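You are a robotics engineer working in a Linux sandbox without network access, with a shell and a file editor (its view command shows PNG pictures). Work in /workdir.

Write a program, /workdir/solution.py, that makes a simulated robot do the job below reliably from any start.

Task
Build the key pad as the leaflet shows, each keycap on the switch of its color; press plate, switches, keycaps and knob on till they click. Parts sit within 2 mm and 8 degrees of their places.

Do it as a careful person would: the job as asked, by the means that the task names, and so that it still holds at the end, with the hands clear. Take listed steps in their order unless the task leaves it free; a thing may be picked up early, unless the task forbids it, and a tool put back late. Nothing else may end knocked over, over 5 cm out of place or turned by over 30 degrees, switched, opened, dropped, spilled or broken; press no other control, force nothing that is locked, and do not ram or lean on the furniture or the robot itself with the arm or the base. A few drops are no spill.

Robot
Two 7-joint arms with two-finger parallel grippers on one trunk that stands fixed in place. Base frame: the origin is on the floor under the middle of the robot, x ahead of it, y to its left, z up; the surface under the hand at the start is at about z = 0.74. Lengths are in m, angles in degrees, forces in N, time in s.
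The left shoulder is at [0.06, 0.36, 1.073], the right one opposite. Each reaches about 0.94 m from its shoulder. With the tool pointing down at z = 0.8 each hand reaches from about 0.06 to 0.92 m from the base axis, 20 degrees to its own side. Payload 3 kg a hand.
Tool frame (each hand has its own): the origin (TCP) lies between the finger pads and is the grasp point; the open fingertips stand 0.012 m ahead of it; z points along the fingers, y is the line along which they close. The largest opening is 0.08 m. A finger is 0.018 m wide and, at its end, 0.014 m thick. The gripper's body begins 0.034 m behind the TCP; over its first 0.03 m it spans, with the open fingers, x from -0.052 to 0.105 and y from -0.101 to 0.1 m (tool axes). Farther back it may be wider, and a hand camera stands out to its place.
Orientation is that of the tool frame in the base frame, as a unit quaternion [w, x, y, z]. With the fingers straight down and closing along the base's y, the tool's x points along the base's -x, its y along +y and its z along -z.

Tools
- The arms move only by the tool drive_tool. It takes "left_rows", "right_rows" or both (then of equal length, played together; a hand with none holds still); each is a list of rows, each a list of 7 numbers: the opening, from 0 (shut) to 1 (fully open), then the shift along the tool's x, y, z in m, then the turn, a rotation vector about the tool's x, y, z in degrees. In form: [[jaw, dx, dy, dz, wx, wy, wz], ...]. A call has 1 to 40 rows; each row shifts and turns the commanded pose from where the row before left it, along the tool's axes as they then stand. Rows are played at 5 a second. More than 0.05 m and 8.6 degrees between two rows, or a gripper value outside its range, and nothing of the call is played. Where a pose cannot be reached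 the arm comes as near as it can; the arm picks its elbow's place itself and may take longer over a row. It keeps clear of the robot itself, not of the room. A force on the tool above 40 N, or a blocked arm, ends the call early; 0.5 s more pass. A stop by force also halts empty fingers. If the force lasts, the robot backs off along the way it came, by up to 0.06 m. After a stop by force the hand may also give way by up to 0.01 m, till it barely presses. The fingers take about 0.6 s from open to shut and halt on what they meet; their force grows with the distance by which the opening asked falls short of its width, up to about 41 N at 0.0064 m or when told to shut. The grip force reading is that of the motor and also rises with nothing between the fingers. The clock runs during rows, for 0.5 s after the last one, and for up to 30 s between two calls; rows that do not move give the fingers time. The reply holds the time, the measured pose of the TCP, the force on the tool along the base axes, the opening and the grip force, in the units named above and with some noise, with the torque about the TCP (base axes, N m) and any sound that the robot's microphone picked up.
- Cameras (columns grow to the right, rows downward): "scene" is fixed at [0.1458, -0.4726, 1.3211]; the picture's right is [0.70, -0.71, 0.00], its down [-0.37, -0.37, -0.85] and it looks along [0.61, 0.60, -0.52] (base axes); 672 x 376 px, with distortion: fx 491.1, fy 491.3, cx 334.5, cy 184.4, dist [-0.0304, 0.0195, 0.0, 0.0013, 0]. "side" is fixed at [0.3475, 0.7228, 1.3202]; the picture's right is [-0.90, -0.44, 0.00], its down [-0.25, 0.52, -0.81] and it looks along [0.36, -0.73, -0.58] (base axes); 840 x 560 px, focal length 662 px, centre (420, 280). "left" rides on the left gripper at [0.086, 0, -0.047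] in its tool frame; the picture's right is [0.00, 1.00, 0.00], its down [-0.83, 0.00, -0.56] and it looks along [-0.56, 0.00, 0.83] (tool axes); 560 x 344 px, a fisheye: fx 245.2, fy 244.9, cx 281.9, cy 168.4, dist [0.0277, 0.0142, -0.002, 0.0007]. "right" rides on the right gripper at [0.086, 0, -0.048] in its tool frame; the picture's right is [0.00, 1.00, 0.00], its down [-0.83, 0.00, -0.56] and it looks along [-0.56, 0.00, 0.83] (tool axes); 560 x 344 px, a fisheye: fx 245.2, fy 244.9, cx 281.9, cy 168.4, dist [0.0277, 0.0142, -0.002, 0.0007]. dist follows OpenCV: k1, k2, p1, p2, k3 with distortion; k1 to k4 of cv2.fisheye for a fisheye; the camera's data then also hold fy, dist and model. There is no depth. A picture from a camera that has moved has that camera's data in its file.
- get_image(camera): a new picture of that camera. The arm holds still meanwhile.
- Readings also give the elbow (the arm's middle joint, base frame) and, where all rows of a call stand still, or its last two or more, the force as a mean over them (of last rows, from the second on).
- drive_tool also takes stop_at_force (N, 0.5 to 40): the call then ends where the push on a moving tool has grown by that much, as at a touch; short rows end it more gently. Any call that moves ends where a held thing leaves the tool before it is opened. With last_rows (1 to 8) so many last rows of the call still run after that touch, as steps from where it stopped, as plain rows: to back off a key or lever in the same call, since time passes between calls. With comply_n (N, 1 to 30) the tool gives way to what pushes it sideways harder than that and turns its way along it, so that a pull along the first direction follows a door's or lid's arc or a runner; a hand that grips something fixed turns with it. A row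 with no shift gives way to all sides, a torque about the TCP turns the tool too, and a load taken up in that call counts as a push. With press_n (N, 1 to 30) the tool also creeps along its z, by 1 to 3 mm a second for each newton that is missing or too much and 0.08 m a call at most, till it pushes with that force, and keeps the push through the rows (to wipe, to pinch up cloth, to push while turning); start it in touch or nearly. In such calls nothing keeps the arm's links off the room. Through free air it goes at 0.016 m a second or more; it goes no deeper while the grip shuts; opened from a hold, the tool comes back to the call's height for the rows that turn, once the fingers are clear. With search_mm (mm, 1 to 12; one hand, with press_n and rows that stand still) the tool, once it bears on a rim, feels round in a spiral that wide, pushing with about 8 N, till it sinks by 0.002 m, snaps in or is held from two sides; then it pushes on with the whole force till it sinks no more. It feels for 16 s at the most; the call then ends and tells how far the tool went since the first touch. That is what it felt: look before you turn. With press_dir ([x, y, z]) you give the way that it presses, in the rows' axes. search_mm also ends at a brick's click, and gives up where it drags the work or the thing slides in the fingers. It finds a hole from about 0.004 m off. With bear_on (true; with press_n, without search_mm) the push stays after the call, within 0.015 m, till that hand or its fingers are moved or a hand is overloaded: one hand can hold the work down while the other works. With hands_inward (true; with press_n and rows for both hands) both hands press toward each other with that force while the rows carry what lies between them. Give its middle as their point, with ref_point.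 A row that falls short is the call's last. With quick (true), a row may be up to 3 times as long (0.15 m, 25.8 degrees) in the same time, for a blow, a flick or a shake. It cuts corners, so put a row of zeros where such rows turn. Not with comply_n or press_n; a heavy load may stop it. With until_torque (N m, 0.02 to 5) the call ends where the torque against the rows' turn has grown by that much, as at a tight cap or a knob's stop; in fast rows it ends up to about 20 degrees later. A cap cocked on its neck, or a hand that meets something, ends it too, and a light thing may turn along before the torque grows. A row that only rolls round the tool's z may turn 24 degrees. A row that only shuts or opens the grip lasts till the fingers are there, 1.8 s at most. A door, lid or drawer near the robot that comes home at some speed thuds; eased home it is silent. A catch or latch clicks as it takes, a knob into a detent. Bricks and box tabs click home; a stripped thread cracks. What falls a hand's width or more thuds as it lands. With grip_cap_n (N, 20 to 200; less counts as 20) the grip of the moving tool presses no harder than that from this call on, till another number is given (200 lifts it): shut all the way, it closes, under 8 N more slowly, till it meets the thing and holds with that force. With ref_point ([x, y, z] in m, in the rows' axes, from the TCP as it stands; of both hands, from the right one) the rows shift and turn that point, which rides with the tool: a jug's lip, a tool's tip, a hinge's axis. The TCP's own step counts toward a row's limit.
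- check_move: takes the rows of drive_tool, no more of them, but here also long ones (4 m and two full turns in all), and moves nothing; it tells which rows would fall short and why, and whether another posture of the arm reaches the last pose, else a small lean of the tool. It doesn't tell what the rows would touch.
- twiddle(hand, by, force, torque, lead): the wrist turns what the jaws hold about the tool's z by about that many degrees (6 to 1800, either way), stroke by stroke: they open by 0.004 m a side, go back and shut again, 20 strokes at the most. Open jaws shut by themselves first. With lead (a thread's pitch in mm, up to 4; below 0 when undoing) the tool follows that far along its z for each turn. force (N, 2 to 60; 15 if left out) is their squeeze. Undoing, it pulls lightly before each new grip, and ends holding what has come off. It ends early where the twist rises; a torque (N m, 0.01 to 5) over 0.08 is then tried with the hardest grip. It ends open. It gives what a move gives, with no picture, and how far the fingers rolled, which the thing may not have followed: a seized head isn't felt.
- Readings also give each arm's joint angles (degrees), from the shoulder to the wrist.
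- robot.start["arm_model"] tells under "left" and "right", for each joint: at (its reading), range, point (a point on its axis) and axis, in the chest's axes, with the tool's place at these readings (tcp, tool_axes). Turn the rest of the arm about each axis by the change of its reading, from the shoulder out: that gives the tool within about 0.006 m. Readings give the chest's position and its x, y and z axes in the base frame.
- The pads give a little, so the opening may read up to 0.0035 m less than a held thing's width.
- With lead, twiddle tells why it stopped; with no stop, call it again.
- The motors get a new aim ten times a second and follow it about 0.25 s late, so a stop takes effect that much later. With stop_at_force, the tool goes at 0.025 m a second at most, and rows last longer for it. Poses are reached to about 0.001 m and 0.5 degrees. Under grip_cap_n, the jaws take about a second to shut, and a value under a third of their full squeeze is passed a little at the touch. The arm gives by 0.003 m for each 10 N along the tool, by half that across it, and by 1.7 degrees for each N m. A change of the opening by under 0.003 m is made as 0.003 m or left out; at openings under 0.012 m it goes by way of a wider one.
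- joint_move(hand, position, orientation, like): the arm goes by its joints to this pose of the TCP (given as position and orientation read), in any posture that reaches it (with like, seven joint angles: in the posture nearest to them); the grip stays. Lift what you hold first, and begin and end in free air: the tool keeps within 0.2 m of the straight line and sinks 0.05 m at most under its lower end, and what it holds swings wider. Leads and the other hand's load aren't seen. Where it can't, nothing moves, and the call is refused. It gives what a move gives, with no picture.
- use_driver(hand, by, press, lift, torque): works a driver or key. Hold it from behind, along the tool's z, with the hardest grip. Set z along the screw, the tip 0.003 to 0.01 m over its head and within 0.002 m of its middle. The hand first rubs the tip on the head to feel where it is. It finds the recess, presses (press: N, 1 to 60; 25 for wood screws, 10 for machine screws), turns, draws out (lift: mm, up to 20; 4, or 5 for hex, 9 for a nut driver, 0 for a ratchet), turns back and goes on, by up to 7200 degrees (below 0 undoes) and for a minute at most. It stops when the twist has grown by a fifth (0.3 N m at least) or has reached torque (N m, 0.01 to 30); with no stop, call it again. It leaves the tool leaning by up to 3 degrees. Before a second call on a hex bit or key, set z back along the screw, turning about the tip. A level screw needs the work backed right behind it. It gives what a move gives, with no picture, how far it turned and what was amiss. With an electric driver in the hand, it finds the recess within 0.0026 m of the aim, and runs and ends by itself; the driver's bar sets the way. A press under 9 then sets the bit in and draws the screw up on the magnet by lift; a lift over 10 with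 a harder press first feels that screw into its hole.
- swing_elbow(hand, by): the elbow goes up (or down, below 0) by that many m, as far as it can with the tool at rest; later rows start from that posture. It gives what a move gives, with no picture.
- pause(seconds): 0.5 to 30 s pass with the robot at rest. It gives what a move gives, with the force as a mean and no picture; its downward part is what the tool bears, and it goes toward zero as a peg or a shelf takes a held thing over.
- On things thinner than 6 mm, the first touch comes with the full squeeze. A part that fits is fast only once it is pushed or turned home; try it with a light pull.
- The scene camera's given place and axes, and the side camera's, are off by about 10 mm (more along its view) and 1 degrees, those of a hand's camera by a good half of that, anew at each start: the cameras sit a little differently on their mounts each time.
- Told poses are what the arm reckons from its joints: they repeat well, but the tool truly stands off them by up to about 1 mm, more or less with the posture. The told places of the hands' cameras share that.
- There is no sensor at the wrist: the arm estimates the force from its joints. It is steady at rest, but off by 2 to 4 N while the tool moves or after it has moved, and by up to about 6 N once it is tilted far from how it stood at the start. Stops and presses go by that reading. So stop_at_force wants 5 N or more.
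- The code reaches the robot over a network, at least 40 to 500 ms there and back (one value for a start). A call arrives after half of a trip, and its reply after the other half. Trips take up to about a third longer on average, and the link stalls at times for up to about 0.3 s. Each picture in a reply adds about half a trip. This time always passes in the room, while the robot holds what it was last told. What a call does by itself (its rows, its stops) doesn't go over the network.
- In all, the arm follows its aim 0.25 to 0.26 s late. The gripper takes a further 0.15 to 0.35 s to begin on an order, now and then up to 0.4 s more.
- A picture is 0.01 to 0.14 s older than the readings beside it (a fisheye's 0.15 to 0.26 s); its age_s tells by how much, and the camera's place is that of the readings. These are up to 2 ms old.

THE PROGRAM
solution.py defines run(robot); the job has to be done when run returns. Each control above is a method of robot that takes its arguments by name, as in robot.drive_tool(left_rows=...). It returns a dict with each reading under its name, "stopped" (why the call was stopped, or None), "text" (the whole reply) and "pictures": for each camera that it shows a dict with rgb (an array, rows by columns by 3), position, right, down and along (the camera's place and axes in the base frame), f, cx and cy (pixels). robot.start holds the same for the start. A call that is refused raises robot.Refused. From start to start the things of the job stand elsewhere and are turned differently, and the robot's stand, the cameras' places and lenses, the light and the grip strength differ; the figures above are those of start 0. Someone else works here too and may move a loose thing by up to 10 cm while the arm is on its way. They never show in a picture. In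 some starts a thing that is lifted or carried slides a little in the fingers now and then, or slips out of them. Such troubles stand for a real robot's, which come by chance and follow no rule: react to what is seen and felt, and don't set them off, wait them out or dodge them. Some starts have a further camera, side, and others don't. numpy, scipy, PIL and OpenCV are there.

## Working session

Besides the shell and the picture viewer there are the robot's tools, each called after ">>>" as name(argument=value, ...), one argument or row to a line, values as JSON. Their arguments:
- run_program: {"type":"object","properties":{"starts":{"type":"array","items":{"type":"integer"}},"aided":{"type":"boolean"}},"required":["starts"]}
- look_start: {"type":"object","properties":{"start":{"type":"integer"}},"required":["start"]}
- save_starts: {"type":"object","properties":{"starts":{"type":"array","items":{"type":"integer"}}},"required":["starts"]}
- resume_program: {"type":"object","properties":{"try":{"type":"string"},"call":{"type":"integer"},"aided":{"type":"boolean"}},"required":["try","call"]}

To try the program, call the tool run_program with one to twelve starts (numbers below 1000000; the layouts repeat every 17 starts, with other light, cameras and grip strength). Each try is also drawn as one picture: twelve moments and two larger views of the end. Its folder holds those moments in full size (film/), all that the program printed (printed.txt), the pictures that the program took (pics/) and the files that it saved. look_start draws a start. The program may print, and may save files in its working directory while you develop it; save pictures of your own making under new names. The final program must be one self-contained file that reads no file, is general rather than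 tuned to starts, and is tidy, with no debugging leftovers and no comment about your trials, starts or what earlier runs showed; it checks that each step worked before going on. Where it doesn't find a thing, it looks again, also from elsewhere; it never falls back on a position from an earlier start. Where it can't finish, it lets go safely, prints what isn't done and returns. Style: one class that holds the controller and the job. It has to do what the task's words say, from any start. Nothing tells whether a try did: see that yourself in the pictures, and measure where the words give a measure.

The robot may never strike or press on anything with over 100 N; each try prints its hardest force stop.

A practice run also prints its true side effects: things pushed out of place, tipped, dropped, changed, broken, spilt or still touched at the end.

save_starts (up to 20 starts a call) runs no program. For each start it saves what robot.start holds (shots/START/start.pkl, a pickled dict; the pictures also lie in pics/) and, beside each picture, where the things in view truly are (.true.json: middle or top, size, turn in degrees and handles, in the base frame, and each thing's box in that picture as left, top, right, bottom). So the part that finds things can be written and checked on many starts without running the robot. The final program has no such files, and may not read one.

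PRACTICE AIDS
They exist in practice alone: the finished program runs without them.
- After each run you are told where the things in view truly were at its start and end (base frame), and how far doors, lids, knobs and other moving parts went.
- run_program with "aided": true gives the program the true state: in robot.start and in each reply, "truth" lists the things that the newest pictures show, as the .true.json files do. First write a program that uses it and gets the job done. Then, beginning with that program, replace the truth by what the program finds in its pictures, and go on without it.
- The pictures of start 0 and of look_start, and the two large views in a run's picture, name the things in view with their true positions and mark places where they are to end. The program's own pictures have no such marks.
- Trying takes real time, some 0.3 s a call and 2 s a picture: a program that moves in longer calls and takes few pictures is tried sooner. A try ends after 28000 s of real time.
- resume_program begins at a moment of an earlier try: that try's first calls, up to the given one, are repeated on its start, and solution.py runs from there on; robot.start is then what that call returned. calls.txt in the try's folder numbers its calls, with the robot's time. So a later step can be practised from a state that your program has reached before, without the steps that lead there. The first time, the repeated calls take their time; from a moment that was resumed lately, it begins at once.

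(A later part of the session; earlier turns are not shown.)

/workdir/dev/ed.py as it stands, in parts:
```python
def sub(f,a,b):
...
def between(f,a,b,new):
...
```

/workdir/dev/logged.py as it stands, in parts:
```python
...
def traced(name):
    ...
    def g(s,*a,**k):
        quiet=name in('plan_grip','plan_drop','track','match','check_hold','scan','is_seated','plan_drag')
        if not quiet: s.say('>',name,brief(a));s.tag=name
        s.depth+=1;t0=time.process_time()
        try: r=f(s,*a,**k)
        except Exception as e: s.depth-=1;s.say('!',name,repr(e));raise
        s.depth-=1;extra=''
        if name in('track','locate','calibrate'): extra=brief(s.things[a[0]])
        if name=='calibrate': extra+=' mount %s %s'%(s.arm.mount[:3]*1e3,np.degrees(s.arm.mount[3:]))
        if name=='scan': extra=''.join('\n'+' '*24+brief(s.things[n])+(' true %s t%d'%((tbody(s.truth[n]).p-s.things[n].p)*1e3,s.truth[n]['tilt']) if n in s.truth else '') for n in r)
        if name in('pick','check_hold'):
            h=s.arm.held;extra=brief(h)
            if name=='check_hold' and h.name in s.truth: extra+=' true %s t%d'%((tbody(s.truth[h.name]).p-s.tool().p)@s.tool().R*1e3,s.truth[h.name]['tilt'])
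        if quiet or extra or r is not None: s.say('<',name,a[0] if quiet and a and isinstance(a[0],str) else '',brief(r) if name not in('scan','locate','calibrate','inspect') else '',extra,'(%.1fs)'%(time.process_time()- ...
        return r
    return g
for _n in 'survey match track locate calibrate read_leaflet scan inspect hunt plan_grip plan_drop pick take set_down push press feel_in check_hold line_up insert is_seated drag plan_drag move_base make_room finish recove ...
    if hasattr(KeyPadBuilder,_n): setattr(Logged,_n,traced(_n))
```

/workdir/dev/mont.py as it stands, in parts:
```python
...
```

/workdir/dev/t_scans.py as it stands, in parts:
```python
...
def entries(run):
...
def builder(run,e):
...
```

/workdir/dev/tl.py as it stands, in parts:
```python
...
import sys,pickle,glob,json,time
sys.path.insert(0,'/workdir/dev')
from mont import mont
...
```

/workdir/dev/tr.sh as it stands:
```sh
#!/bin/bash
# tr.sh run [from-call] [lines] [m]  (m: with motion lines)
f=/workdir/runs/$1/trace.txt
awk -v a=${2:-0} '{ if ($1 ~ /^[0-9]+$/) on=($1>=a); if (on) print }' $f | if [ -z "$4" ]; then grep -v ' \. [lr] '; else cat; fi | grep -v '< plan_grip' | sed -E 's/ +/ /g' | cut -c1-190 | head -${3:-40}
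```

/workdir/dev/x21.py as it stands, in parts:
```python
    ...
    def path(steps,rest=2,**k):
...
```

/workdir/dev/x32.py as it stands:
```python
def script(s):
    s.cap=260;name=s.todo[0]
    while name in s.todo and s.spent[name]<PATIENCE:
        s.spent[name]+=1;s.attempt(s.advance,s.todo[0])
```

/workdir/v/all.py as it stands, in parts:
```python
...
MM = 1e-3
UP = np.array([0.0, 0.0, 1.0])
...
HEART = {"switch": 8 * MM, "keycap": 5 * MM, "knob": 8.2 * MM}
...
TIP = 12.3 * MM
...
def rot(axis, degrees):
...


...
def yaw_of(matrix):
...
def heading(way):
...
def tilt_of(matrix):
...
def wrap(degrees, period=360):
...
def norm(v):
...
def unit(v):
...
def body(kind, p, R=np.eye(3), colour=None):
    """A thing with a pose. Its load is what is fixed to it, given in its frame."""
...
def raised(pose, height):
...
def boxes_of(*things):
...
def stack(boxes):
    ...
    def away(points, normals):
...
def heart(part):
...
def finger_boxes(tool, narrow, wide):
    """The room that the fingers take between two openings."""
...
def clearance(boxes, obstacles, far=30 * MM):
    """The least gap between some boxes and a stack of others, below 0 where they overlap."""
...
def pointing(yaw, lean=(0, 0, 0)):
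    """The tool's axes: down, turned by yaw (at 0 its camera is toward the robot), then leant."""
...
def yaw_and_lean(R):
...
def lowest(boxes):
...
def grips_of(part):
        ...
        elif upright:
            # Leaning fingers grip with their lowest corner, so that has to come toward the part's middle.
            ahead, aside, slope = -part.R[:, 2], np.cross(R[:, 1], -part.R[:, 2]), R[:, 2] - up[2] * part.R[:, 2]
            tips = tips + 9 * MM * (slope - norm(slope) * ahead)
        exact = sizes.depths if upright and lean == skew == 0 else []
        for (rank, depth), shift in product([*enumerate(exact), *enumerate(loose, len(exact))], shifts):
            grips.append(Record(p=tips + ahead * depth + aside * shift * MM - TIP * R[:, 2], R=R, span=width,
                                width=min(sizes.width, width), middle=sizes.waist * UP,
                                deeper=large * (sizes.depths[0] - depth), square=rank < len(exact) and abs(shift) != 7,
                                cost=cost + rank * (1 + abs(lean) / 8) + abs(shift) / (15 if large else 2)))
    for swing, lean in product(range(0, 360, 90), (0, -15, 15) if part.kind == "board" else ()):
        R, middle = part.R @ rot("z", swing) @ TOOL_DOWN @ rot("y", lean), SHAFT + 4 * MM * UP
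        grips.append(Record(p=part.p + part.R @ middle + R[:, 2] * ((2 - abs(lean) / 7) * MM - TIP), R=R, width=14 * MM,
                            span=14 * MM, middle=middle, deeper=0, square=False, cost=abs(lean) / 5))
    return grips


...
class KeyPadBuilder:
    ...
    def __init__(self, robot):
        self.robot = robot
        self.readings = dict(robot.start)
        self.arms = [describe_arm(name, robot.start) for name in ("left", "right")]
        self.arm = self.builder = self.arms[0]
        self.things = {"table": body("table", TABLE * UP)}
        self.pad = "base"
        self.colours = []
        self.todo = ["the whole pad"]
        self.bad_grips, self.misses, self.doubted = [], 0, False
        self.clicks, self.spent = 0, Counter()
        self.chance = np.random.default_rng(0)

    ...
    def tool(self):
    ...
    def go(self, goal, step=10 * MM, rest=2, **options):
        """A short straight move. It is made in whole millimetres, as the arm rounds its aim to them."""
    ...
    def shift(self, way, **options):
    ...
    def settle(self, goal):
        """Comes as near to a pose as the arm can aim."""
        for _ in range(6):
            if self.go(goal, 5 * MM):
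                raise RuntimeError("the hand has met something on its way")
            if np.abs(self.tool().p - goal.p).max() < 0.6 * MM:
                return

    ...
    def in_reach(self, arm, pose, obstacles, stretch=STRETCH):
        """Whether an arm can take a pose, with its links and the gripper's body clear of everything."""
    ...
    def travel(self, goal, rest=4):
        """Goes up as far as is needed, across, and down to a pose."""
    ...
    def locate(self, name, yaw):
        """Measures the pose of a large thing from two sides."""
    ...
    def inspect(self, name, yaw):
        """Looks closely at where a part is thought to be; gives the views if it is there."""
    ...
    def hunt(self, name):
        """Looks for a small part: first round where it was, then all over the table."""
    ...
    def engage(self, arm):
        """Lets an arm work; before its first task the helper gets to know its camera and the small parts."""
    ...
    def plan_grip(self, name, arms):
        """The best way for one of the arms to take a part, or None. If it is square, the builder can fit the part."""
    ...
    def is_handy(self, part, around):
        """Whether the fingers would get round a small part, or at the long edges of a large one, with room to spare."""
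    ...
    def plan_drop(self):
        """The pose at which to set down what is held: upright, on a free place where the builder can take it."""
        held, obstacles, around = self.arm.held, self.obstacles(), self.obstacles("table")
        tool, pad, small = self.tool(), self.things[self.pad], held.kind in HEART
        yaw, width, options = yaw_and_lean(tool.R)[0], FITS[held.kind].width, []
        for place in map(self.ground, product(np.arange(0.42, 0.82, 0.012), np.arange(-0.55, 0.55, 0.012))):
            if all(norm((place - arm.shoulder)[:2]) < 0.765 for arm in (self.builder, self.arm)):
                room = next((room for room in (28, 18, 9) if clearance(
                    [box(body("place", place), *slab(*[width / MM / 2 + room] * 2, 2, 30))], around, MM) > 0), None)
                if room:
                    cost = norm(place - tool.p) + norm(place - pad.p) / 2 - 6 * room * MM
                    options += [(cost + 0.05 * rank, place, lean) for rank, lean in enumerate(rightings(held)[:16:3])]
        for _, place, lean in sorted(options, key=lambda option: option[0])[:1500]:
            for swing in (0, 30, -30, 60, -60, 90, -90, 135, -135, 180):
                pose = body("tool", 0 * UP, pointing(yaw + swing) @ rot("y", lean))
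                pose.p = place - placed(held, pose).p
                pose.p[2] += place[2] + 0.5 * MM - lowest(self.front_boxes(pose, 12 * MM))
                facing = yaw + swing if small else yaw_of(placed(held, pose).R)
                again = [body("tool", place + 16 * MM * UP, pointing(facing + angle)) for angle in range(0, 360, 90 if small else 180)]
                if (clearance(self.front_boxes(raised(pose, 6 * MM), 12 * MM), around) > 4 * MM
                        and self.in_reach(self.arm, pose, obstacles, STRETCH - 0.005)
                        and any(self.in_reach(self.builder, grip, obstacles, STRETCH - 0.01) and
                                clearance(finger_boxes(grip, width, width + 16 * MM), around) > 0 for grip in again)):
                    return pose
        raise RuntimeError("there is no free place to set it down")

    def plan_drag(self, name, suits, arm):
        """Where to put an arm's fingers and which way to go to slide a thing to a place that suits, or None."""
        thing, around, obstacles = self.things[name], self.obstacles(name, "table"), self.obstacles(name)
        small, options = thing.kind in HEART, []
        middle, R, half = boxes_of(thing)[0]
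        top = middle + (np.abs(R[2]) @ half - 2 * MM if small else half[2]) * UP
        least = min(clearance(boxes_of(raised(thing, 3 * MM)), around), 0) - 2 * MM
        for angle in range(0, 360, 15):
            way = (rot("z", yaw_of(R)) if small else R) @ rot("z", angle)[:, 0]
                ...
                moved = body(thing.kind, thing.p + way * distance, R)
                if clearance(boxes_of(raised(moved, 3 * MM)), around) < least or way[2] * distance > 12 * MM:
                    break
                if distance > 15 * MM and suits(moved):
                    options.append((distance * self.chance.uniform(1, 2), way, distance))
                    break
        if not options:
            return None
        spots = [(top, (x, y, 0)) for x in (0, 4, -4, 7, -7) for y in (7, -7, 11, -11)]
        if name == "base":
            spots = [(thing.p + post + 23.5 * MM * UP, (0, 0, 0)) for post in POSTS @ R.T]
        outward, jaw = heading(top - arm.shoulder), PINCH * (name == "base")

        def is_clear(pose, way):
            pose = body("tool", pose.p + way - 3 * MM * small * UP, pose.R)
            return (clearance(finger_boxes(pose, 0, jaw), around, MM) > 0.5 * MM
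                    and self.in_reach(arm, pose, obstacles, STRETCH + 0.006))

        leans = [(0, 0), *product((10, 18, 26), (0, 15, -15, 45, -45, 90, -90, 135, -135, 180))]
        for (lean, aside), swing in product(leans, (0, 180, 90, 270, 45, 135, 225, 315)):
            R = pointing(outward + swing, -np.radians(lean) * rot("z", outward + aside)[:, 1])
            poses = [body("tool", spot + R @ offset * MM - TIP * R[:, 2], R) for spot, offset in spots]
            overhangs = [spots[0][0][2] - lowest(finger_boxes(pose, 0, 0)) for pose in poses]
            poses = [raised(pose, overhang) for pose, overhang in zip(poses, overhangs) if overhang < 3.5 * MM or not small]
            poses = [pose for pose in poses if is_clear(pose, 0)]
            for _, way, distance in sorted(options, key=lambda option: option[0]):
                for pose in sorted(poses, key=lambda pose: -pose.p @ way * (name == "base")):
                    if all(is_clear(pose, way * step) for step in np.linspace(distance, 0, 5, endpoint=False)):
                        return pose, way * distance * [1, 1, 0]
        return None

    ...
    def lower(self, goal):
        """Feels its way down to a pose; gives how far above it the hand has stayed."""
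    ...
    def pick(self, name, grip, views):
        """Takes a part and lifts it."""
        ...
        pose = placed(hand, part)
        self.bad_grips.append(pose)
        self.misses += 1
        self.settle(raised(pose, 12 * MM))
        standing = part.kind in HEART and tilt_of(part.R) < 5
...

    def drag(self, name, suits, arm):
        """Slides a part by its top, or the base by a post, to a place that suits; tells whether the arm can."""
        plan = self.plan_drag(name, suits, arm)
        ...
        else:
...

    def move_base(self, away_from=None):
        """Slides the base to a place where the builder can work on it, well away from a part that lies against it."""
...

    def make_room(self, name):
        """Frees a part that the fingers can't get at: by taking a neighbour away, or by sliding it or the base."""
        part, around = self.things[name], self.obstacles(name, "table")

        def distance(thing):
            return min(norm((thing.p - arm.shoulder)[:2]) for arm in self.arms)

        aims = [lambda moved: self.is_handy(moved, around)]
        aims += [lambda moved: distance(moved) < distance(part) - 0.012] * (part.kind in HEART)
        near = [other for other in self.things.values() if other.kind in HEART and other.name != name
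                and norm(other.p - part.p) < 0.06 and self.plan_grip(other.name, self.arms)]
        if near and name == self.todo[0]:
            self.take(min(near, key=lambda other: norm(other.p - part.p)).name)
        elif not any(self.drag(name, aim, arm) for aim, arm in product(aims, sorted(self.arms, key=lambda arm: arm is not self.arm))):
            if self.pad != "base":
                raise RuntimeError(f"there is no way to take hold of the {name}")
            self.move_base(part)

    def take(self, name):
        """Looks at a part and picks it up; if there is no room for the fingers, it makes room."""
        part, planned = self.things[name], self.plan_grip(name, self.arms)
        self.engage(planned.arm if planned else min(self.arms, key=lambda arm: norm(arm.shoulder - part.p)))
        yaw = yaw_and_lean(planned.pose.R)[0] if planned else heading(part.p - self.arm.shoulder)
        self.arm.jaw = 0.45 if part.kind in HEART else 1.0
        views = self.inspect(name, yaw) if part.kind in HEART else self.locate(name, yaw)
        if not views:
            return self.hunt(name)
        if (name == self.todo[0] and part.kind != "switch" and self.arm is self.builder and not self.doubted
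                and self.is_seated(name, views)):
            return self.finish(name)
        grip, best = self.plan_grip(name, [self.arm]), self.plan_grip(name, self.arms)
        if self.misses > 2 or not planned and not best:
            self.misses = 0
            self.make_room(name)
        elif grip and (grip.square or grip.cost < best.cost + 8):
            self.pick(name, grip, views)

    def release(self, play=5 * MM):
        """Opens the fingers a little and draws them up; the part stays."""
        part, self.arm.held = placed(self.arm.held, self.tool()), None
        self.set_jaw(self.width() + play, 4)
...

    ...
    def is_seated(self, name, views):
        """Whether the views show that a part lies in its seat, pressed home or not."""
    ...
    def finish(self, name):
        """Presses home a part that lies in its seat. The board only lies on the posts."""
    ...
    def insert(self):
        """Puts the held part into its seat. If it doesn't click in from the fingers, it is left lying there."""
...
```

```bash
cd /workdir; dev/tr.sh 046_start6 0 110 m; ls runs | tail -20
```

```text
 2 2 1266 > take [yellow keycap]
 2 2 1266 > inspect [yellow keycap, -30.69]
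 3 2 1269 . l 4 [647.7 -41.6 799.1] F [-1.5 -0.5 -0.9] w35.7 
 5 3 1272 . l 4 [669.2 44.5 799.2] F [-1.1 0.8 0.8] w35.7 
 6 4 1272 < track left tray True <tray [710.29 94.52 739.95] y-0.1 t0.0 s1.00> (0.0s)
 6 4 1272 < scan 
 <yellow keycap [628.06 22.85 744.13] y33.7 t0.0 s0.81> true [ 0.94 0.15 -0.13] t0
 <blue keycap [683.23 50.4 744.09] y27.9 t0.0 s1.00> true [ 0.77 0.6 -0.09] t0 (7.2s)
 6 4 1272 < inspect (7.3s)
 6 4 1272 > make_room [yellow keycap]
 6 4 1272 > drag [yellow keycap, f, left]
 6 4 1272 < plan_drag yellow keycap [<tool [634.55 28.87 766.97] y-30.2 t170.0 s0.00>, [10.64 21.51 0. ]] (0.5s)
 7 4 1288 . l 28 [635. 29.3 827.6] F [-2.3 0.3 -2.1] w0.0 
 8 4 1288 * swing_elbow left [ -9. 46. 40. 105. -35. 36. -162.] -> [ 11. 38. 18. 106. -7. 30. -179.] [ 0.1 -0.4 -0.4]
 9 4 1291 . l 2 [634.5 29. 796.8] F [-1.1 0.6 -1. ] w0.0 
 10 4 1296 . l 20 [634.8 28.6 767. ] F [-3. 1.7 3. ] w0.0 stopped in row 19 (left hand): the force on the tool changed
 11 4 1297 . l 5 [634.8 28.4 766.8] F [-1.9 0.7 0.8] w0.0 stopped in row 4 (left hand): the force on the tool changed 
 12 4 1298 . l 1 [634.8 28.4 766.7] F [-2.8 1.1 4. ] w0.0 
 13 4 1301 . l 9 [646.7 51.8 766.3] F [0.1 1.3 3.1] w0.0 
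 14 4 1303 . l 6 [645.1 50.4 799.4] F [-2.3 -0.6 -1.3] w0.0 
 14 4 1303 < drag True (0.6s)
 14 4 1303 > take [yellow keycap]
 15 4 1311 . l 32 [ 563.5 520.1 1109.8] F [-0.8 0.1 -2. ] w0.0 
 16 4 1312 . l 2 [ 560.1 520.8 1080.4] F [-1.5 0.7 -1.3] w0.0 
 16 4 1312 > inspect [yellow keycap, 33.69]
 17 4 1317 . r 20 [705.3 34. 798. ] F [-0.4 0.6 0.1] w35.8 
 19 5 1319 . r 4 [637.8 91. 799.7] F [-0.9 -1. 0.4] w35.8 
 20 6 1319 < track left tray True <tray [710.94 94.4 738.98] y-0.0 t0.1 s0.99> (0.0s)
 20 6 1319 < scan 
 <yellow keycap [636.25 20.99 742.97] y32.4 t0.0 s0.91> true [-0.25 0.01 1.03] t0
 <blue keycap [684.93 50.45 742.72] y27.3 t0.0 s1.00> true [-0.93 0.55 1.28] t0 (7.1s)
 20 6 1319 > inspect [yellow keycap, 33.69]
 21 6 1329 . r 4 [702. 11.3 798.3] F [-0.3 0.3 -0. ] w35.8 
 23 7 1331 . r 4 [635. 68.4 797.9] F [-1. 0.3 0.9] w35.8 
 24 8 1331 < track left tray True <tray [710.78 94.11 738.86] y-0.1 t0.1 s1.00> (0.0s)
 24 8 1331 < scan 
 <yellow keycap [636.06 20.68 743.12] y32.0 t0.0 s0.87> true [-0.06 0.32 0.88] t0
 <blue keycap [684.6 50.18 742.82] y27.8 t0.0 s1.00> true [-0.6 0.82 1.18] t0 (6.7s)
 24 8 1331 < inspect (6.7s)
 24 8 1331 < inspect (13.9s)
 24 8 1331 < is_seated yellow keycap False (0.0s)
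 24 8 1331 > take [yellow keycap]
 25 8 1345 . r 20 [ 557.4 -520.1 1080.1] F [-1. 0.4 0.2] w35.8 
 25 8 1345 > inspect [yellow keycap, 67.05]
 26 8 1350 . l 20 [697.2 48.3 829.1] F [-0.8 -0. -1.2] w36.0 
 27 8 1352 . l 2 [697.7 49.5 799. ] F [-2.3 0.2 -1.8] w36.0 
 29 9 1354 . l 4 [619.4 65.5 798.4] F [-0.8 -0.6 -0.8] w36.0 
 30 10 1354 < track left tray True <tray [708.94 95.25 739.81] y-0.2 t0.1 s0.95> (0.0s)
 30 10 1354 < scan 
 <yellow keycap [634.28 21.41 743.69] y32.1 t0.0 s0.90> true [ 1.72 -0.41 0.31] t0
 <blue keycap [682.91 50.62 744.03] y27.7 t0.0 s0.99> true [ 1.09 0.38 -0.03] t0 (7.1s)
 30 10 1354 < inspect (7.1s)
 30 10 1354 > pick [yellow keycap, <grip left sq0 c47.5 o30.1 [637.64 29.38 760.94] y67 l30>, [<>, <>]]
 31 10 1365 . l 6 [638. 28.9 792.2] F [-2. -0.2 -1.5] w30.1 
 33 11 1367 . l 4 [638. 28.6 773.5] F [-1. -0.3 -0.8] w30.1 
 34 11 1369 . l 1 [637.4 30.2 772.4] F [-0.9 -1.1 -0.4] w30.1 
 35 11 1370 . l 1 [637.8 28.6 773.5] F [-1. -0.8 -0.7] w30.1 
 36 11 1371 . l 1 [637.4 30. 772.4] F [-1.2 -1.5 -0.5] w30.1 
 37 11 1372 . l 1 [637.7 28.8 773.4] F [-1. -1.3 -0.8] w30.1 
 38 11 1375 . l 10 [638.2 29. 759.1] F [-0.8 -0.6 0.2] w30.1 stopped in row 11 (left hand): the force on the tool changed
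 39 11 1376 . l 2 [638.1 29. 759.1] F [-0. -0.1 5.9] w30.1 
 40 11 1378 . l 1 [637.6 29.1 759.3] F [ 1.8 -0.7 2.1] w29.8 
 41 11 1379 . l 1 [637.1 29.2 759.8] F [-0.4 -0.8 -0.5] w30.1 
 42 11 1380 . l 1 [638. 28.6 760.8] F [-0.8 -1. -1. ] w30.1 
 43 11 1381 . l 1 [637.8 30.1 760.9] F [-0.4 -1. -1.5] w30.1 
 44 11 1383 . l 1 [638.1 28.9 760.9] F [-0.5 -0.2 -1.5] w30.1 
 45 11 1384 . l 0 [638.8 29.4 762.1] F [-0.7 0.8 0.3] w20.0 stopped in row 1 (left hand): the force on the tool passed i
 46 11 1386 . l 0 [638.5 29.1 761.8] F [-0.9 0.6 -1.4] w30.1 
 46 11 1386 ! pick RuntimeError('the fingers have not taken hold of the yellow keycap')
 46 11 1386 ! take RuntimeError('the fingers have not taken hold of the yellow keycap')
 46 11 1386 > recover []
 47 11 1388 . l 5 [638.6 29.1 786.2] F [-1.4 1. -3.1] w30.1 
 47 11 1388 > take [yellow keycap]
 47 11 1388 > inspect [yellow keycap, 67.55]
 48 11 1391 . l 5 [694.5 50.1 798.6] F [-1.8 0.4 -1.4] w36.0 
 50 12 1394 . l 4 [617.8 65.2 809.1] F [-0.4 -0.5 -0.2] w36.0 
 51 13 1394 < track left tray True <tray [708.53 95.28 739.84] y-0.3 t0.1 s0.96> (0.0s)
 51 13 1394 < scan 
 <yellow keycap [632.52 20.55 743.96] y-145.9 t0.0 s0.83> true [ 1.48 -0.55 0.04] t0
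 <blue keycap [682.52 50.52 744.19] y27.5 t0.0 s1.00> true [ 1.48 0.48 -0.19] t0 (8.0s)
 51 13 1394 < inspect (8.0s)
 51 13 1394 > take [yellow keycap]
 51 13 1394 > inspect [yellow keycap, -30.66]
 52 13 1409 . l 15 [653.1 -43.1 829.6] F [-2.1 -0.4 -1.4] w36.0 
 53 13 1409 * swing_elbow left [ 21. 48. 16. 84. -16. 50. 12.] -> [30. 47. 5. 85. -5. 48. 6.] [-0.1 -0.2 0.2]
 54 13 1412 . l 2 [651.9 -44.1 798.8] F [-1.2 -0.8 -1.6] w36.0 
 56 14 1414 . l 4 [675.2 42.9 798.9] F [-2.2 -0.5 -1.5] w36.0 
 57 15 1414 < track left tray True <tray [709.51 94.43 739.68] y-0.2 t0.1 s1.00> (0.0s)
 57 15 1414 < scan 
 <yellow keycap [632.96 20.5 743.75] y33.9 t0.0 s0.76> true [ 1.04 -0.5 0.25] t0
 <blue keycap [682.67 50.53 744.07] y27.8 t0.0 s1.00> true [ 1.33 0.47 -0.07] t0 (8.1s)
 57 15 1414 < inspect (8.2s)
 57 15 1414 > make_room [yellow keycap]
 57 15 1414 > take [blue keycap]
 58 15 1429 . l 18 [ 560.1 519.8 1080.6] F [-1.2 -1.4 -0.3] w36.0 
 58 15 1429 > inspect [blue keycap, 117.8]
 59 15 1434 . r 24 [680.9 118.3 828.4] F [-0.5 -0.5 1.5] w35.8 
 60 15 1436 . r 2 [681.1 117.7 799.4] F [-0.2 -0.5 -0.2] w35.8 
 62 16 1438 . r 4 [635.6 53.6 799.2] F [-0.4 0.3 -0.7] w35.8 
 63 17 1438 < track left tray True <tray [710.52 94.17 738.61] y-0.1 t0.1 s0.96> (0.0s)
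 63 17 1438 < scan 
 <yellow keycap [634.45 20. 742.46] y34.3 t0.0 s0.93> true [-0.45 0. 1.54] t0
 <blue keycap [684.56 50.34 742.87] y27.6 t0.0 s0.99> true [-0.56 0.66 1.13] t0 (11.3s)
 63 17 1438 < inspect (11.4s)
 63 17 1438 > pick [blue keycap, <grip right sq1 c0.8 o26.0 [684.56 50.34 757.27] y118 l0>, [<>, <>]]
 64 17 1452 . r 3 [684.6 50.7 788.6] F [0. 0.7 1.3] w25.8 
 66 18 1454 . r 4 [685. 50.5 769.9] F [-0.6 0.8 1.4] w25.8 
 67 18 1455 . r 1 [685.2 50.6 769. ] F [-0.8 0.9 1.9] w25.8 
 68 18 1456 . r 1 [684.2 50.9 769.1] F [-0.6 0.8 1.7] w25.8 
 69 18 1459 . r 9 [683.9 49.9 756.1] F [-1. 1.5 8.4] w25.8 stopped in row 11 (right hand): the force on the tool change
037_start3
037_start5
037_start9
038_start0
038_start12
038_start2
039_start11
039_start13
039_start2
039_start6
040_start1
041_start2
041_start4
041_start6
041_start7
042_start2
043_start2
044_start2
045_start2
046_start6
```

```bash
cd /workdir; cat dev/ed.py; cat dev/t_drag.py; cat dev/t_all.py
```

```text
def sub(f,a,b):
    f={'a':'src/a_geom.py','b':'src/b_search.py','c':'src/c_parts.py','d':'src/d_space.py','e':'src/e_move.py','f':'src/f_look.py','g':'src/g_grasp.py','h':'src/h_job.py','L':'dev/logged.py'}.get(f,f)
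    f='/workdir/'+f;s=open(f).read();assert s.count(a)==1,(f,a,s.count(a));open(f,'w').write(s.replace(a,b))
def between(f,a,b,new):
    f={'a':'src/a_geom.py','b':'src/b_search.py','c':'src/c_parts.py','d':'src/d_space.py','e':'src/e_move.py','f':'src/f_look.py','g':'src/g_grasp.py','h':'src/h_job.py','L':'dev/logged.py'}.get(f,f)
    f='/workdir/'+f;s=open(f).read();i=s.index(a);j=s.index(b,i+1) if b else len(s);open(f,'w').write(s[:i]+new+s[j:])
from t_scans import *
run=sys.argv[1];E=list(entries(run));e=E[int(sys.argv[2])];s=builder(run,e);n=sys.argv[3]
cnt=Counter();f=s.in_reach
def ir(*a):
    r=f(*a);cnt['reach',r]+=1;return r
s.in_reach=ir
def drag(name,suits,arm):
  def su(m):
    r=suits(m);cnt['suits',bool(r)]+=1;return r
  cnt.clear();t=time.time();r=s.plan_drag(n,su,arm);print(arm.name,r and (r[0].p*1e3,yaw_and_lean(r[0].R),r[1]*1e3),'%.1fs'%(time.time()-t),dict(cnt));return False
s.drag=drag;s.take=print
try: s.make_room(n)
except RuntimeError as x: print(x)
"""all layouts: the chain of grips, drops and drags for every small part, from logged states + truth"""
from t_plan2 import *
import os
def latest(i):
    for run in sorted(os.listdir('/workdir/runs'),reverse=True):
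        if 'start' in run and int(run.split('start')[1])%17==i and run[:3] in('033','035','037','041') and os.path.exists(f'/workdir/runs/{run}/log00.pkl'): return run
for i in map(int,sys.argv[1:]):
    run=latest(i)
    if not run: print(i,'no log');continue
    L=pickle.load(open(f'/workdir/runs/{run}/log00.pkl','rb'))['log'];k=next(k for k,e in enumerate(L) if len(e['todo'])>1)
    s,e=state(run,k);t0=time.time();out=[];del L
    T={}
    for f in glob.glob(f'/workdir/shots/{i}/pics/*.true.json'):
        j=json.load(open(f))
        for t in (j if isinstance(j,list) else j['things']): b=tbody(t);b.score=1;T[b.name]=b
    for n in s.todo[2:]:
        if n in T: s.things[n]=T[n]
    if not s.can_work_on(s.things['base'],STRETCH+.006):
        s.arm=s.builder;around=s.obstacles('base','table');p=s.plan_drag('base',lambda b:s.can_work_on(b,STRETCH-.01) and clearance(boxes_of(b),around)>.01,s.builder);out.append('BASE %s'%(p and p[1]*1e3))
        if p: s.things['base'].p+=p[1]
    s.note_fitted('board');s.note_fitted('plate')
    def move(n):
        g=s.plan_grip(n,s.arms);s.arm=g.arm;s.arm.held=gripped(s.things.pop(n),g.pose,g.middle);put(s,raised(g.pose,.024),g.width-.0015)
        try: pose=s.plan_drop();s.things[n]=placed(s.arm.held,pose);s.things[n].score=1;o.append('%s%.0f'%('B' if g.arm is s.builder else 'H',g.cost)+('<%s>'%n[:3] if n!=s.todo[0] else ''))
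        except RuntimeError: o.append('!NOPLACE');s.things[n]=placed(s.arm.held,g.pose)
        finally: s.arm.held=None
    def drag(n,suits,arm):
        p=s.plan_drag(n,suits,arm)
        if p: s.things[n].p+=p[1];o.append('DRAG%.0f'%(norm(p[1])*1e3))
        return bool(p)
    s.take=move;s.drag=drag
    for n in list(s.todo):
        o=[n[:2]+n.split()[-1][0]+':']
        if n not in s.things: out.append(o[0]+'?');s.things[n]=body(n.split()[-1],[0,0,0],colour=n.split()[0]);s.note_fitted(n);continue
        for step in range(6):
            g=s.plan_grip(n,s.arms)
            if g and g.square: break
            try: move(n) if g else s.make_room(n)
            except RuntimeError: o.append('STUCK');break
        else: o.append('LOOP')
        if len(o)>1: out.append(''.join(o))
        s.note_fitted(n)
    print(i,' '.join(out),'%.0fs'%(time.time()-t0),flush=True)
```

```bash
cd /workdir; cat src/c_parts.py
```

```text
# ---------------------------------------------------------------------------- small parts

def heart(part):
    return part.p + part.R[:, 2] * HEART[part.kind]


def lay_out(view, middle, span, cell, others, below=0):
    """The pixels that show a level square round a point, and which of them see on to a depth below it."""
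    steps = np.arange(-round(span / cell), round(span / cell) + 1) * cell
    grid = middle + np.dstack([*np.meshgrid(steps, steps), np.zeros((len(steps),) * 2)])
    uv, few = project(view, grid), grid[::3, ::3]
    few = few + (few - view.p) * below / (view.p[2] - middle[2])
    behind = hidden(view.p, few.reshape(-1, 3), view.blocks + boxes_of(*others)).reshape(few.shape[:2])
    sight = in_picture(view, uv) & ~behind.repeat(3, 0).repeat(3, 1)[:len(steps), :len(steps)]
    return uv, sight & (grid[..., 2] < view.p[2] - 0.45 * norm(grid - view.p))


def evidence(view, colour, uv, close=False):
    """What speaks for a part: its colour (-1 to 1); for the knob, edges with twice their angle as the phase.

    In a close look the colour is judged by how the middle stands out from its surroundings.
    """
    if colour:
        vivid, least, weight = sample(painted(view, colour), uv), HUES[colour][2], 1
        if close:
            rim = norm(np.dstack(np.indices(vivid.shape)) / len(vivid) - 0.5)
            inside, outside = np.percentile(vivid[rim < 0.13], 65), np.percentile(vivid[abs(rim - 0.3) < 0.05], 65)
            least, weight = min(least + 0.03, (inside + outside) / 2), np.clip((inside - outside) / 0.15, 0, 1)
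        return np.clip((vivid - least) * 24, -1, 1) * weight
    gy, gx = np.gradient(sample(feature(view, "shade"), uv))
    tensor = cv2.GaussianBlur(np.dstack([gx * gx - gy * gy, 2 * gx * gy, gx * gx + gy * gy]), (0, 0), 0.7)
    plain = np.clip(-np.max([evidence(view, name, uv) for name in HUES], 0), 0, 1)
    return (tensor[..., 0] + 1j * tensor[..., 1]) / (tensor[..., 2] + 0.04 ** 2) * cv2.erode(plain, np.ones((3, 3)))


def correlate(image, kernel):
    return fftconvolve(image, kernel[::-1, ::-1].conj(), "same").real


def spots(colour, layouts, cell, least):
    """Where the views agree on a patch of a colour, or on the knob's top: a list of (cell, strength)."""
    steps = np.arange(-round(13 * MM / cell), round(13 * MM / cell) + 1) * cell / MM
    offsets = steps + 1j * steps[:, None]
    kernel = np.exp(-(np.abs(offsets) / 7.5) ** 3 if colour
                    else 2j * np.angle(offsets) - (np.abs(offsets) - KNOB_SHAPE[0]) ** 2)
    kernel /= np.abs(kernel).sum()
    total = sum(correlate(evidence(view, colour, uv) * sight, kernel) for view, uv, sight in layouts)
    seen = sum(correlate(sight * 1.0, np.abs(kernel)) for _, _, sight in layouts)
    score = (total + seen * bool(colour)) / (1 + bool(colour)) / np.maximum(seen, 1.7)
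    found = []
    for _ in range(4):
        row, column = np.unravel_index(score.argmax(), score.shape)
        if score[row, column] > least:
            found.append((np.array([column, row]) - len(score) // 2, score[row, column]))
        cv2.circle(score, (int(column), int(row)), int(13 * MM / cell), 0, -1)
    return found


def sketch(part, view, shadow, size):
    """How a part shows in the evidence; shadow maps points to the cells of a square of that size."""
    if part.kind == "knob":
        image = np.zeros((size, size), complex)
        points, tangents, _ = edges_of(part, view)["any"]
        if tilt_of(part.R) % 135 > 45:
            flutes, out = join([ring(0 * UP, KNOB_SHAPE[2], z, 24) for z in (5.5, 11)])
            flutes = flutes[out @ unit((view.p - part.p) @ part.R) > 0.5]
            points, tangents = np.vstack([points, flutes]), np.vstack([tangents, np.tile(UP, (len(flutes), 1))])
        a, b = (shadow(q @ part.R.T + part.p) for q in (points, points + tangents * MM))
        columns, rows = np.clip(np.round(a).astype(int), 0, size - 1).T
        image[rows, columns] = -np.exp(2j * np.arctan2(*(b - a).T[::-1])) * 10
        return image
    image, height = np.zeros((size, size), np.uint8), (view.p - part.p) @ part.R[:, 2] / MM
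    layers = [(taper, 255) for taper in TAPERS[part.kind]] + [(HOUSING, 0), (STEM, 0)] * (part.kind == "switch")
    for taper, paint in sorted(layers, key=lambda layer: -max(layer[0][2] - height, height - layer[0][3])):
        blur = np.array([1, 1, 0, 0]) * (-1.2 if paint else 0.8)
        corners = shadow(taper_corners(*taper + blur) @ part.R.T + part.p)
        cv2.fillConvexPoly(image, cv2.convexHull(np.round(corners * 16).astype(np.int32)), paint, cv2.LINE_8, 4)
    return image / 255


def is_bare(part, view):
    """Whether a view shows the knob's body, or a switch's stem, without the colour of the other parts."""
    if part.kind == "knob":
        return all(evidence(view, colour, project(view, heart(part))[None, None])[0, 0] < 0.5 for colour in HUES)
    stem, top = (sample(painted(view, part.colour), project(view, ring(0 * UP, *circle, 8)[0] @ part.R.T + part.p)[None])
                 for circle in ((1, 14), (5, 11)))
    return stem.min() < 0.8 * np.median(top)


def in_line(part, point, views):
    """Whether most views show a part in line with a point."""
    return np.mean([hidden(view.p, (2 * point - view.p)[None], boxes_of(part))[0] for view in views]) > 0.5


def hollow_end(knob, views):
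    """Below 0 if the views show the knob's hole in its underside or none in its top, above 0 if the reverse."""
    vote, circles = 0, np.array([ring(0 * UP, radius, 0, 12)[0] for radius in (1, 2.5, 6.3)])
    for view in views:
        facing = unit(view.p - heart(knob)) @ knob.R[:, 2]
        end = heart(knob) + np.sign(facing) * HEART["knob"] * knob.R[:, 2]
        shades = sample(feature(view, "shade"), project(view, end + circles @ knob.R.T))
        contrast = max(shades[2].min() - shades[:2].min(), shades[:2].max() - shades[2].max())
        vote += facing * (abs(facing) > 0.3) * np.clip(contrast - 0.2, -0.2, 0.4)
    return vote


def attitudes(tilts):
    """The ways a square part can lie at some tilts."""
    return [rot("z", yaw) @ rot("y", tilt) for tilt in tilts for yaw in range(0, 360 if tilt % 180 else 90, 15)]


def identify(colour, spot, views, others):
    """The part of a colour (the knob, if None) that best explains the views round a spot."""
    cell, half = 0.6 * MM, 50
    looks = []
    for view in views:
        uv, sight = lay_out(view, spot, half * cell, cell, others)
        if sight[half - 15:half + 16, half - 15:half + 16].mean() > 0.6:
            looks.append((view, evidence(view, colour, uv, True) * sight))
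    looks = sorted(looks, key=lambda look: norm(look[0].p - spot))[:4]
    if len(looks) < 2:
        return None
    shifts = np.array(list(product(range(-6, 7), range(-6, 7), range(-6, 7, 2)))) * MM

    def shadow(view, points):
        rays = points - view.p
        return (view.p + rays * ((spot[2] - view.p[2]) / rays[:, 2:]) - spot)[:, :2] / cell + half

    def place(kind, R):
        part, total = body(kind, spot - R[:, 2] * HEART[kind], R, colour), 0
        for view, image in looks:
            kernel = sketch(part, view, lambda points: shadow(view, points) - 20, 61)
            total = total + sample(correlate(image, kernel), shadow(view, spot + shifts)[None])[0]
        part.p, part.match = part.p + shifts[total.argmax()], total.max()
        return part

    def refine(part):
        fit([part], [view for view, _ in looks], (2, 2, 2, 10, 10, 10), others, (4, 3, 2, 1.5))
        sketches = np.array([sketch(part, view, lambda points: shadow(view, points), 2 * half + 1) for view, _ in looks])
        seen = sketches * [lay_out(view, spot, half * cell, cell, others, (spot - heart(part))[2])[1] for view, _ in looks]
        part.match = (seen.conj() * [image for _, image in looks]).real.sum()
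        part.cover = part.match / max(np.abs(seen).sum(), 0.6 * np.abs(sketches).sum())
        if ((not colour or part.kind == "switch" and tilt_of(part.R) < 75)
                and np.mean([is_bare(part, view) for view, _ in looks]) < 0.5):
            part.match = part.cover = 0
        return part

    def merit(part):
        explained = part.match / max(1, *(other.match for other in tried)) if colour else part.cover / 2
        return explained + 0.5 * part.score + 0.06 * (tilt_of(part.R) < 20)

    tried, most = [], 0
    for tilts in ((0, 180), (30, 65, 100, 135)) if colour else ((0,), (90,)):
        for kind in TAPERS if colour else ["knob"]:
            placings = sorted((place(kind, R) for R in attitudes(tilts)), key=lambda part: -part.match)
            most = max(most, placings[0].match * bool(colour))
            rough = [next(part for part in placings if abs(tilt_of(part.R) - tilt) < 1) for tilt in tilts]
            tried += [refine(part) for part in rough if part.match > 0.6 * most or not tried]
        best = max(tried, key=merit)
        if best.score > 0.85 and best.cover > 0.8:
            break
    if not colour and hollow_end(best, [view for view, _ in looks]) > 0:
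        best.p, best.R = 2 * heart(best) - best.p, best.R @ rot("y", 180)
    best.worth = best.score + best.cover
    return best
```

```bash
cd /workdir; cat > v/e1.py <<'EOF'
import sys; sys.path.insert(0,'/workdir/dev')
from ed import *
between('g','    def plan_drag(self, name, suits, arm):','        spots = [(top, (x, y, 0))','''    def slides(self, thing, suits):
        """The ways in which a thing can be slid to a place that suits; short ones tend to come first."""
        around, small, ways = self.obstacles(thing.name, "table"), thing.kind in HEART, []
        least = min(clearance(boxes_of(raised(thing, 3 * MM)), around), 0) - 2 * MM
        for angle in range(0, 360, 10 if small else 15):
            way = (rot("z", yaw_of(thing.R)) if small else thing.R) @ rot("z", angle)[:, 0]
            way[2] = max(way[2], 0)
            for distance in np.arange(1, 40) * 4 * MM:
                moved = body(thing.kind, thing.p + way * distance, thing.R)
                if clearance(boxes_of(raised(moved, 3 * MM)), around) < least or way[2] * distance > 12 * MM:
                    break
                # A small part turns square to the fingers that push it.
                moved.R = rot("z", wrap(angle, 90) * small) @ moved.R
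                if distance > 15 * MM and suits(moved):
                    ways.append(way * distance)
                    break
        return sorted(ways, key=lambda way: norm(way) * self.chance.uniform(1, 2))

    def plan_shove(self, part):
        """An arm, a pose of its shut fingers beside a small part, and a way to push it to a handy place; or None."""
        around, obstacles, own = self.obstacles(part.name, "table"), self.obstacles(part.name), boxes_of(part)
        ways = self.slides(part, lambda moved: self.is_handy(moved, around))
        arms = sorted(self.arms, key=lambda arm: arm is not self.arm)
        for lean, aside, arm, way in product((0, 15), (0, 4, -4, 8, -8), arms, ways):
            tilt = -np.radians(lean) * np.cross(UP, unit((part.p - arm.shoulder) * [1, 1, 0]))
            for height, swing in product((2, 6.7), (0, 180, 90, 270)):
                R = pointing(heading(way) + swing, tilt)
                pose = body("tool", heart(part) + np.cross(UP, unit(way)) * aside * MM - TIP * R[:, 2], R)
                pose.p[2] += lowest(own) + height * MM - lowest(finger_boxes(pose, 0, 0))
                while clearance(finger_boxes(pose, 0, 0), stack(own)) < 2 * MM:
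                    pose.p -= 2 * MM * unit(way)
                stops = (body("tool", pose.p + share * way, R) for share in np.linspace(0, 1.15, 6))
                if all(clearance(finger_boxes(stop, 0, 0), around, MM) > 0.5 * MM
                       and self.in_reach(arm, stop, obstacles) for stop in stops):
                    return arm, pose, way + 4 * MM * unit(way)
        return None

    def plan_drag(self, name, suits, arm):
        """Where to put an arm's fingers on a thing and which way to go to slide it to a place that suits, or None."""
        thing, around, obstacles = self.things[name], self.obstacles(name, "table"), self.obstacles(name)
        small, ways = thing.kind in HEART, self.slides(thing, suits)
        middle, R, half = boxes_of(thing)[0]
        top = middle + (np.abs(R[2]) @ half - 2 * MM if small else half[2]) * UP
        if not ways:
            return None
''')
sub('g','''            for _, way, distance in sorted(options, key=lambda option: option[0]):
                for pose in sorted(poses, key=lambda pose: -pose.p @ way * (name == "base")):
                    if all(is_clear(pose, way * step) for step in np.linspace(distance, 0, 5, endpoint=False)):
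                        return pose, way * distance * [1, 1, 0]
''','''            for way in ways:
                for pose in sorted(poses, key=lambda pose: -pose.p @ way * (name == "base")):
                    if all(is_clear(pose, way * share) for share in (1, 0.8, 0.6, 0.4, 0.2)):
                        return pose, way * [1, 1, 0]
''')
sub('g','''    def drag(self, name, suits, arm):
''','''    def shove(self, name):
        """Pushes a small part from the side to a place where it is easy to take; tells whether it can."""
        plan = self.things[name].kind in HEART and self.plan_shove(self.things[name])
        if not plan:
            return False
        arm, pose, way = plan
        self.misses += 1
        if arm is not self.arm:
            self.engage(arm)
            return True
        self.arm.jaw = 0
        self.travel(raised(pose, 25 * MM), rest=6)
        self.settle(raised(pose, 10 * MM))
        self.lower(raised(pose, -2 * MM))
        self.shift(2 * MM * UP)
        self.shift(way, step=3 * MM, stop_at_force=12)
        self.shift(-2 * MM * unit(way))
        self.shift(30 * MM * UP, step=7 * MM)
        self.things[name].p += way - 4 * MM * unit(way)
        return True

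    def drag(self, name, suits, arm):
''')
EOF
python3 v/e1.py
```

```text
(no output)
```

```bash
cd /workdir; cat > v/e1.py <<'EOF'
import sys; sys.path.insert(0,'/workdir/dev')
from ed import *
sub('g','''        self.misses += 1
        if arm is not self.arm:
            self.engage(arm)
            return True
        self.arm.jaw = 0
''','''        self.engage(arm)
        self.arm.jaw = 0
''')
sub('g','for lean, aside, arm, way in product((0, 15), (0, 4, -4, 8, -8), arms, ways):','for arm, lean, aside, way in product(arms, (0, 15), (0, 4, -4, 8, -8), ways):')
between('g','    def make_room(self, name):','    def release(self','''    def make_room(self, name):
        """Frees a part that the fingers can't get at: by sliding it or the base, or by taking a neighbour away."""
        part, around = self.things[name], self.obstacles(name, "table")

        def distance(thing):
            return min(norm((thing.p - arm.shoulder)[:2]) for arm in self.arms)

        if self.shove(name):
            return
        aims = [lambda moved: self.is_handy(moved, around)]
        aims += [lambda moved: distance(moved) < distance(part) - 0.012] * (part.kind in HEART)
        near = [other for other in self.things.values() if other.kind in HEART and other.name != name
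                and norm(other.p - part.p) < 45 * MM and self.plan_grip(other.name, self.arms)]
        arms = sorted(self.arms, key=lambda arm: arm is not self.arm)
        if near and name == self.todo[0]:
            self.take(min(near, key=lambda other: norm(other.p - part.p)).name)
        elif not any(self.drag(name, aim, arm) for aim, arm in product(aims, arms)):
            if self.pad != "base":
                raise RuntimeError(f"there is no way to take hold of the {name}")
            self.move_base(part)

    def take(self, name):
        """Looks at a part and picks it up; if there is no room for the fingers, it makes room."""
        part, planned = self.things[name], self.plan_grip(name, self.arms)
        self.engage(planned.arm if planned else min(self.arms, key=lambda arm: norm(arm.shoulder - part.p)))
        yaw = yaw_and_lean(planned.pose.R)[0] if planned else heading(part.p - self.arm.shoulder)
        self.arm.jaw = 0.45 if part.kind in HEART else 1.0
        views = self.inspect(name, yaw) if part.kind in HEART else self.locate(name, yaw)
        if not views:
            return self.hunt(name)
        if (name == self.todo[0] and part.kind != "switch" and self.arm is self.builder and not self.doubted
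                and self.is_seated(name, views)):
            return self.finish(name)
        grip, best = self.plan_grip(name, [self.arm]), self.plan_grip(name, self.arms)
        self.tries += 1
        if self.tries > 4 or not planned and not best:
            self.tries = 0
            self.make_room(name)
        elif best and best.awkward and self.tries < 3 and self.shove(name):
            return
        elif grip and (grip.square or grip.cost < best.cost + 8):
            self.pick(name, grip, views)

''')
sub('g','''        self.bad_grips.append(pose)
        self.misses += 1
''','''        self.bad_grips.append(pose)
''')
sub('g','self.bad_grips, self.misses, self.doubted = [], 0, False','self.bad_grips, self.tries, self.doubted = [], 0, False')
sub('e','self.bad_grips, self.misses, self.doubted = [], 0, False','self.bad_grips, self.tries, self.doubted = [], 0, False')
sub('g','''            if all(norm((place - arm.shoulder)[:2]) < 0.765 for arm in (self.builder, self.arm)):
''','''            if (all(norm((place - arm.shoulder)[:2]) < 0.765 for arm in (self.builder, self.arm))
                    and (held.name == self.todo[0] or norm((place - tool.p)[:2]) > 30 * MM)):
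''')
sub('d','''                                deeper=large * (sizes.depths[0] - depth), square=rank < len(exact) and abs(shift) != 7,
''','''                                deeper=large * (sizes.depths[0] - depth), square=rank < len(exact) and abs(shift) != 7,
                                awkward=not large and (skew != 0 or upright and abs(lean) > 15),
''')
sub('d','span=14 * MM, middle=middle, deeper=0, square=False, cost=abs(lean) / 5))','span=14 * MM, middle=middle, deeper=0, square=False, awkward=False, cost=abs(lean) / 5))')
sub('e','''        for _ in range(6):
            if self.go(goal, 5 * MM):
                raise RuntimeError("the hand has met something on its way")
            if np.abs(self.tool().p - goal.p).max() < 0.6 * MM:
''','''        for leeway in (0.6, 0.6, 0.6, 0.7, 0.8, 1):
            if self.go(goal, 5 * MM):
                raise RuntimeError("the hand has met something on its way")
            if np.abs(self.tool().p - goal.p).max() < leeway * MM:
''')
sub('L',"drag plan_drag move_base","drag shove plan_shove plan_drag move_base")
sub('L',"'is_seated','plan_drag')","'is_seated','plan_drag','plan_shove')")
EOF
python3 v/e1.py; grep -n misses src/*.py; grep -n "self.tries" src/*.py; cat dev/t_scans.py | head -30; cat dev/tl.py | head -20
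```

```text
src/e_move.py:17:        self.bad_grips, self.tries, self.doubted = [], 0, False
src/g_grasp.py:218:        self.bad_grips, self.tries, self.doubted = [], 0, False
src/g_grasp.py:314:        self.tries += 1
src/g_grasp.py:315:        if self.tries > 4 or not planned and not best:
src/g_grasp.py:316:            self.tries = 0
src/g_grasp.py:318:        elif best and best.awkward and self.tries < 3 and self.shove(name):
"""t_scans.py out runs: replays logged scans; records all candidates and the outcome against the truth"""
from t_plan2 import *
import re,fake,tl
G=KeyPadBuilder.scan.__globals__;real=G['identify']
def scans(run):
    out=[];ctx='';n=0
    for l in open(f'/workdir/runs/{run}/trace.txt'):
        m=re.match(r'\s*(\d+)\s+(\d+)\s+\d+\s+([<>!]) (\w+)(.*)',l)
        if not m: continue
        if m[3]=='>' and m[4] in('inspect','hunt','calibrate'):
            if m[4]!='calibrate': name=re.search(r'\[([a-z ]+)',m[5])[1];ctx=m[4];n=0
            else: cal=True
        if m[3]=='<' and m[4]=='calibrate': out.append((int(m[2]),8,None)) if 'tray' in m[5] else 0;skip=int(m[2])
        if m[3]=='<' and m[4]=='scan' and int(m[2])!=skip:
            n+=1
            if ctx=='inspect' or n<3: out.append((int(m[2]),2 if ctx=='inspect' else 3,name))
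    return out
def entries(run):
    for f in sorted(glob.glob(f'/workdir/runs/{run}/log*.pkl')):
        for e in pickle.load(open(f,'rb'))['log']: yield e
def builder(run,e):
    s=KeyPadBuilder(Fake(int(run.split('start')[1])%17));s.things=e['things'];s.pad=e['pad'];s.colours=e['colours'];s.todo=e['todo']
    for a in s.arms:
        a.mount[:],a.level,a.jaw=e['arms'][a.name]
        if a.name==e['builder']: s.builder=a
        else: s.helper=a
    s.arm=[a for a in s.arms if a.name==e['arm']][0];s.arm.held=e['held'];s.readings=dict(e['readings']);return s
def viewof(e,mount):
    v=make_view(e['picture']);set_mount(v,mount);v.tool=e['tool'];v.blocks=blinds(v.tool,e['width']);return v
if __name__=='__main__':
"""dev helpers: load the sources, draw overlays"""
import sys,pickle,glob,json,time
sys.path.insert(0,'/workdir/dev')
from mont import mont
open('/workdir/v/all.py','w').write(''.join(open(_f).read() for _f in sorted(glob.glob('/workdir/src/[a-y]_*.py'))));exec(compile(''.join(open(_f).read() for _f in sorted(glob.glob('/workdir/src/[a-y]_*.py'))),'/workdir/v/all.py','exec'))
np.set_printoptions(suppress=True,linewidth=170,precision=3)
def logview(e,mount=None):
    tag,h,r=e[:3];v=make_view(r['pictures'][h])
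    if mount is not None:set_mount(v,mount)
    if h+'_position' in r:
        q=r[h+'_orientation'];v.tool=body('tool',r[h+'_position'],Rotation.from_quat([q[1],q[2],q[3],q[0]]).as_matrix())
        v.blocks=blinds(v.tool,r[h+'_gripper_width'])
    return v
def overlay(v,things,k=4,size=None,reach=1.5,gamma=.7):
    things=things if isinstance(things,list) else [things]
    im=cv2.resize((255*v.rgb**gamma).astype(np.uint8),None,fx=k,fy=k,interpolation=cv2.INTER_CUBIC)
    for t in things:
        P,n,q,w=observe(t,v,reach);uv=project(v,P@t.R.T+t.p)
        for a,b,c,m in zip(uv,q,w,n):
            good=abs((a-b)@m)<.8 and c>.2
```

```bash
cd /workdir; cat > dev/t_shove.py <<'EOF'
from t_scans import *
run=sys.argv[1];E=list(entries(run));e=E[int(sys.argv[2])];s=builder(run,e);n=sys.argv[3]
print(s.things[n].p*1e3,yaw_of(s.things[n].R),tilt_of(s.things[n].R))
for k in range(3):
    t=time.time();r=s.plan_shove(s.things[n]);print(r and (r[0].name,r[1].p*1e3,yaw_and_lean(r[1].R),r[2]*1e3),'%.1fs'%(time.time()-t))
EOF
cd dev; python3 t_shove.py 046_start6 4 "yellow keycap"; cd ..; python3 dev/mkres.py 041_start6 c580 dev/x32.py
```

```text
[638.697  44.367 744.131] 33.68795192543919 1.9090959104164224e-06
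('left', array([653.609,  20.333, 763.131]), (np.float64(-156.31204807456083), array([ 0., -0.,  0.])), array([-8.035, 18.315,  0.   ])) 2.7s
('left', array([653.609,  20.333, 763.131]), (np.float64(-156.31204807456083), array([ 0., -0.,  0.])), array([-8.035, 18.315,  0.   ])) 2.6s
('left', array([653.609,  20.333, 763.131]), (np.float64(-156.31204807456083), array([ 0., -0.,  0.])), array([-8.035, 18.315,  0.   ])) 2.7s
1918 solution.py
call 580 t 1265.5 inspect
```

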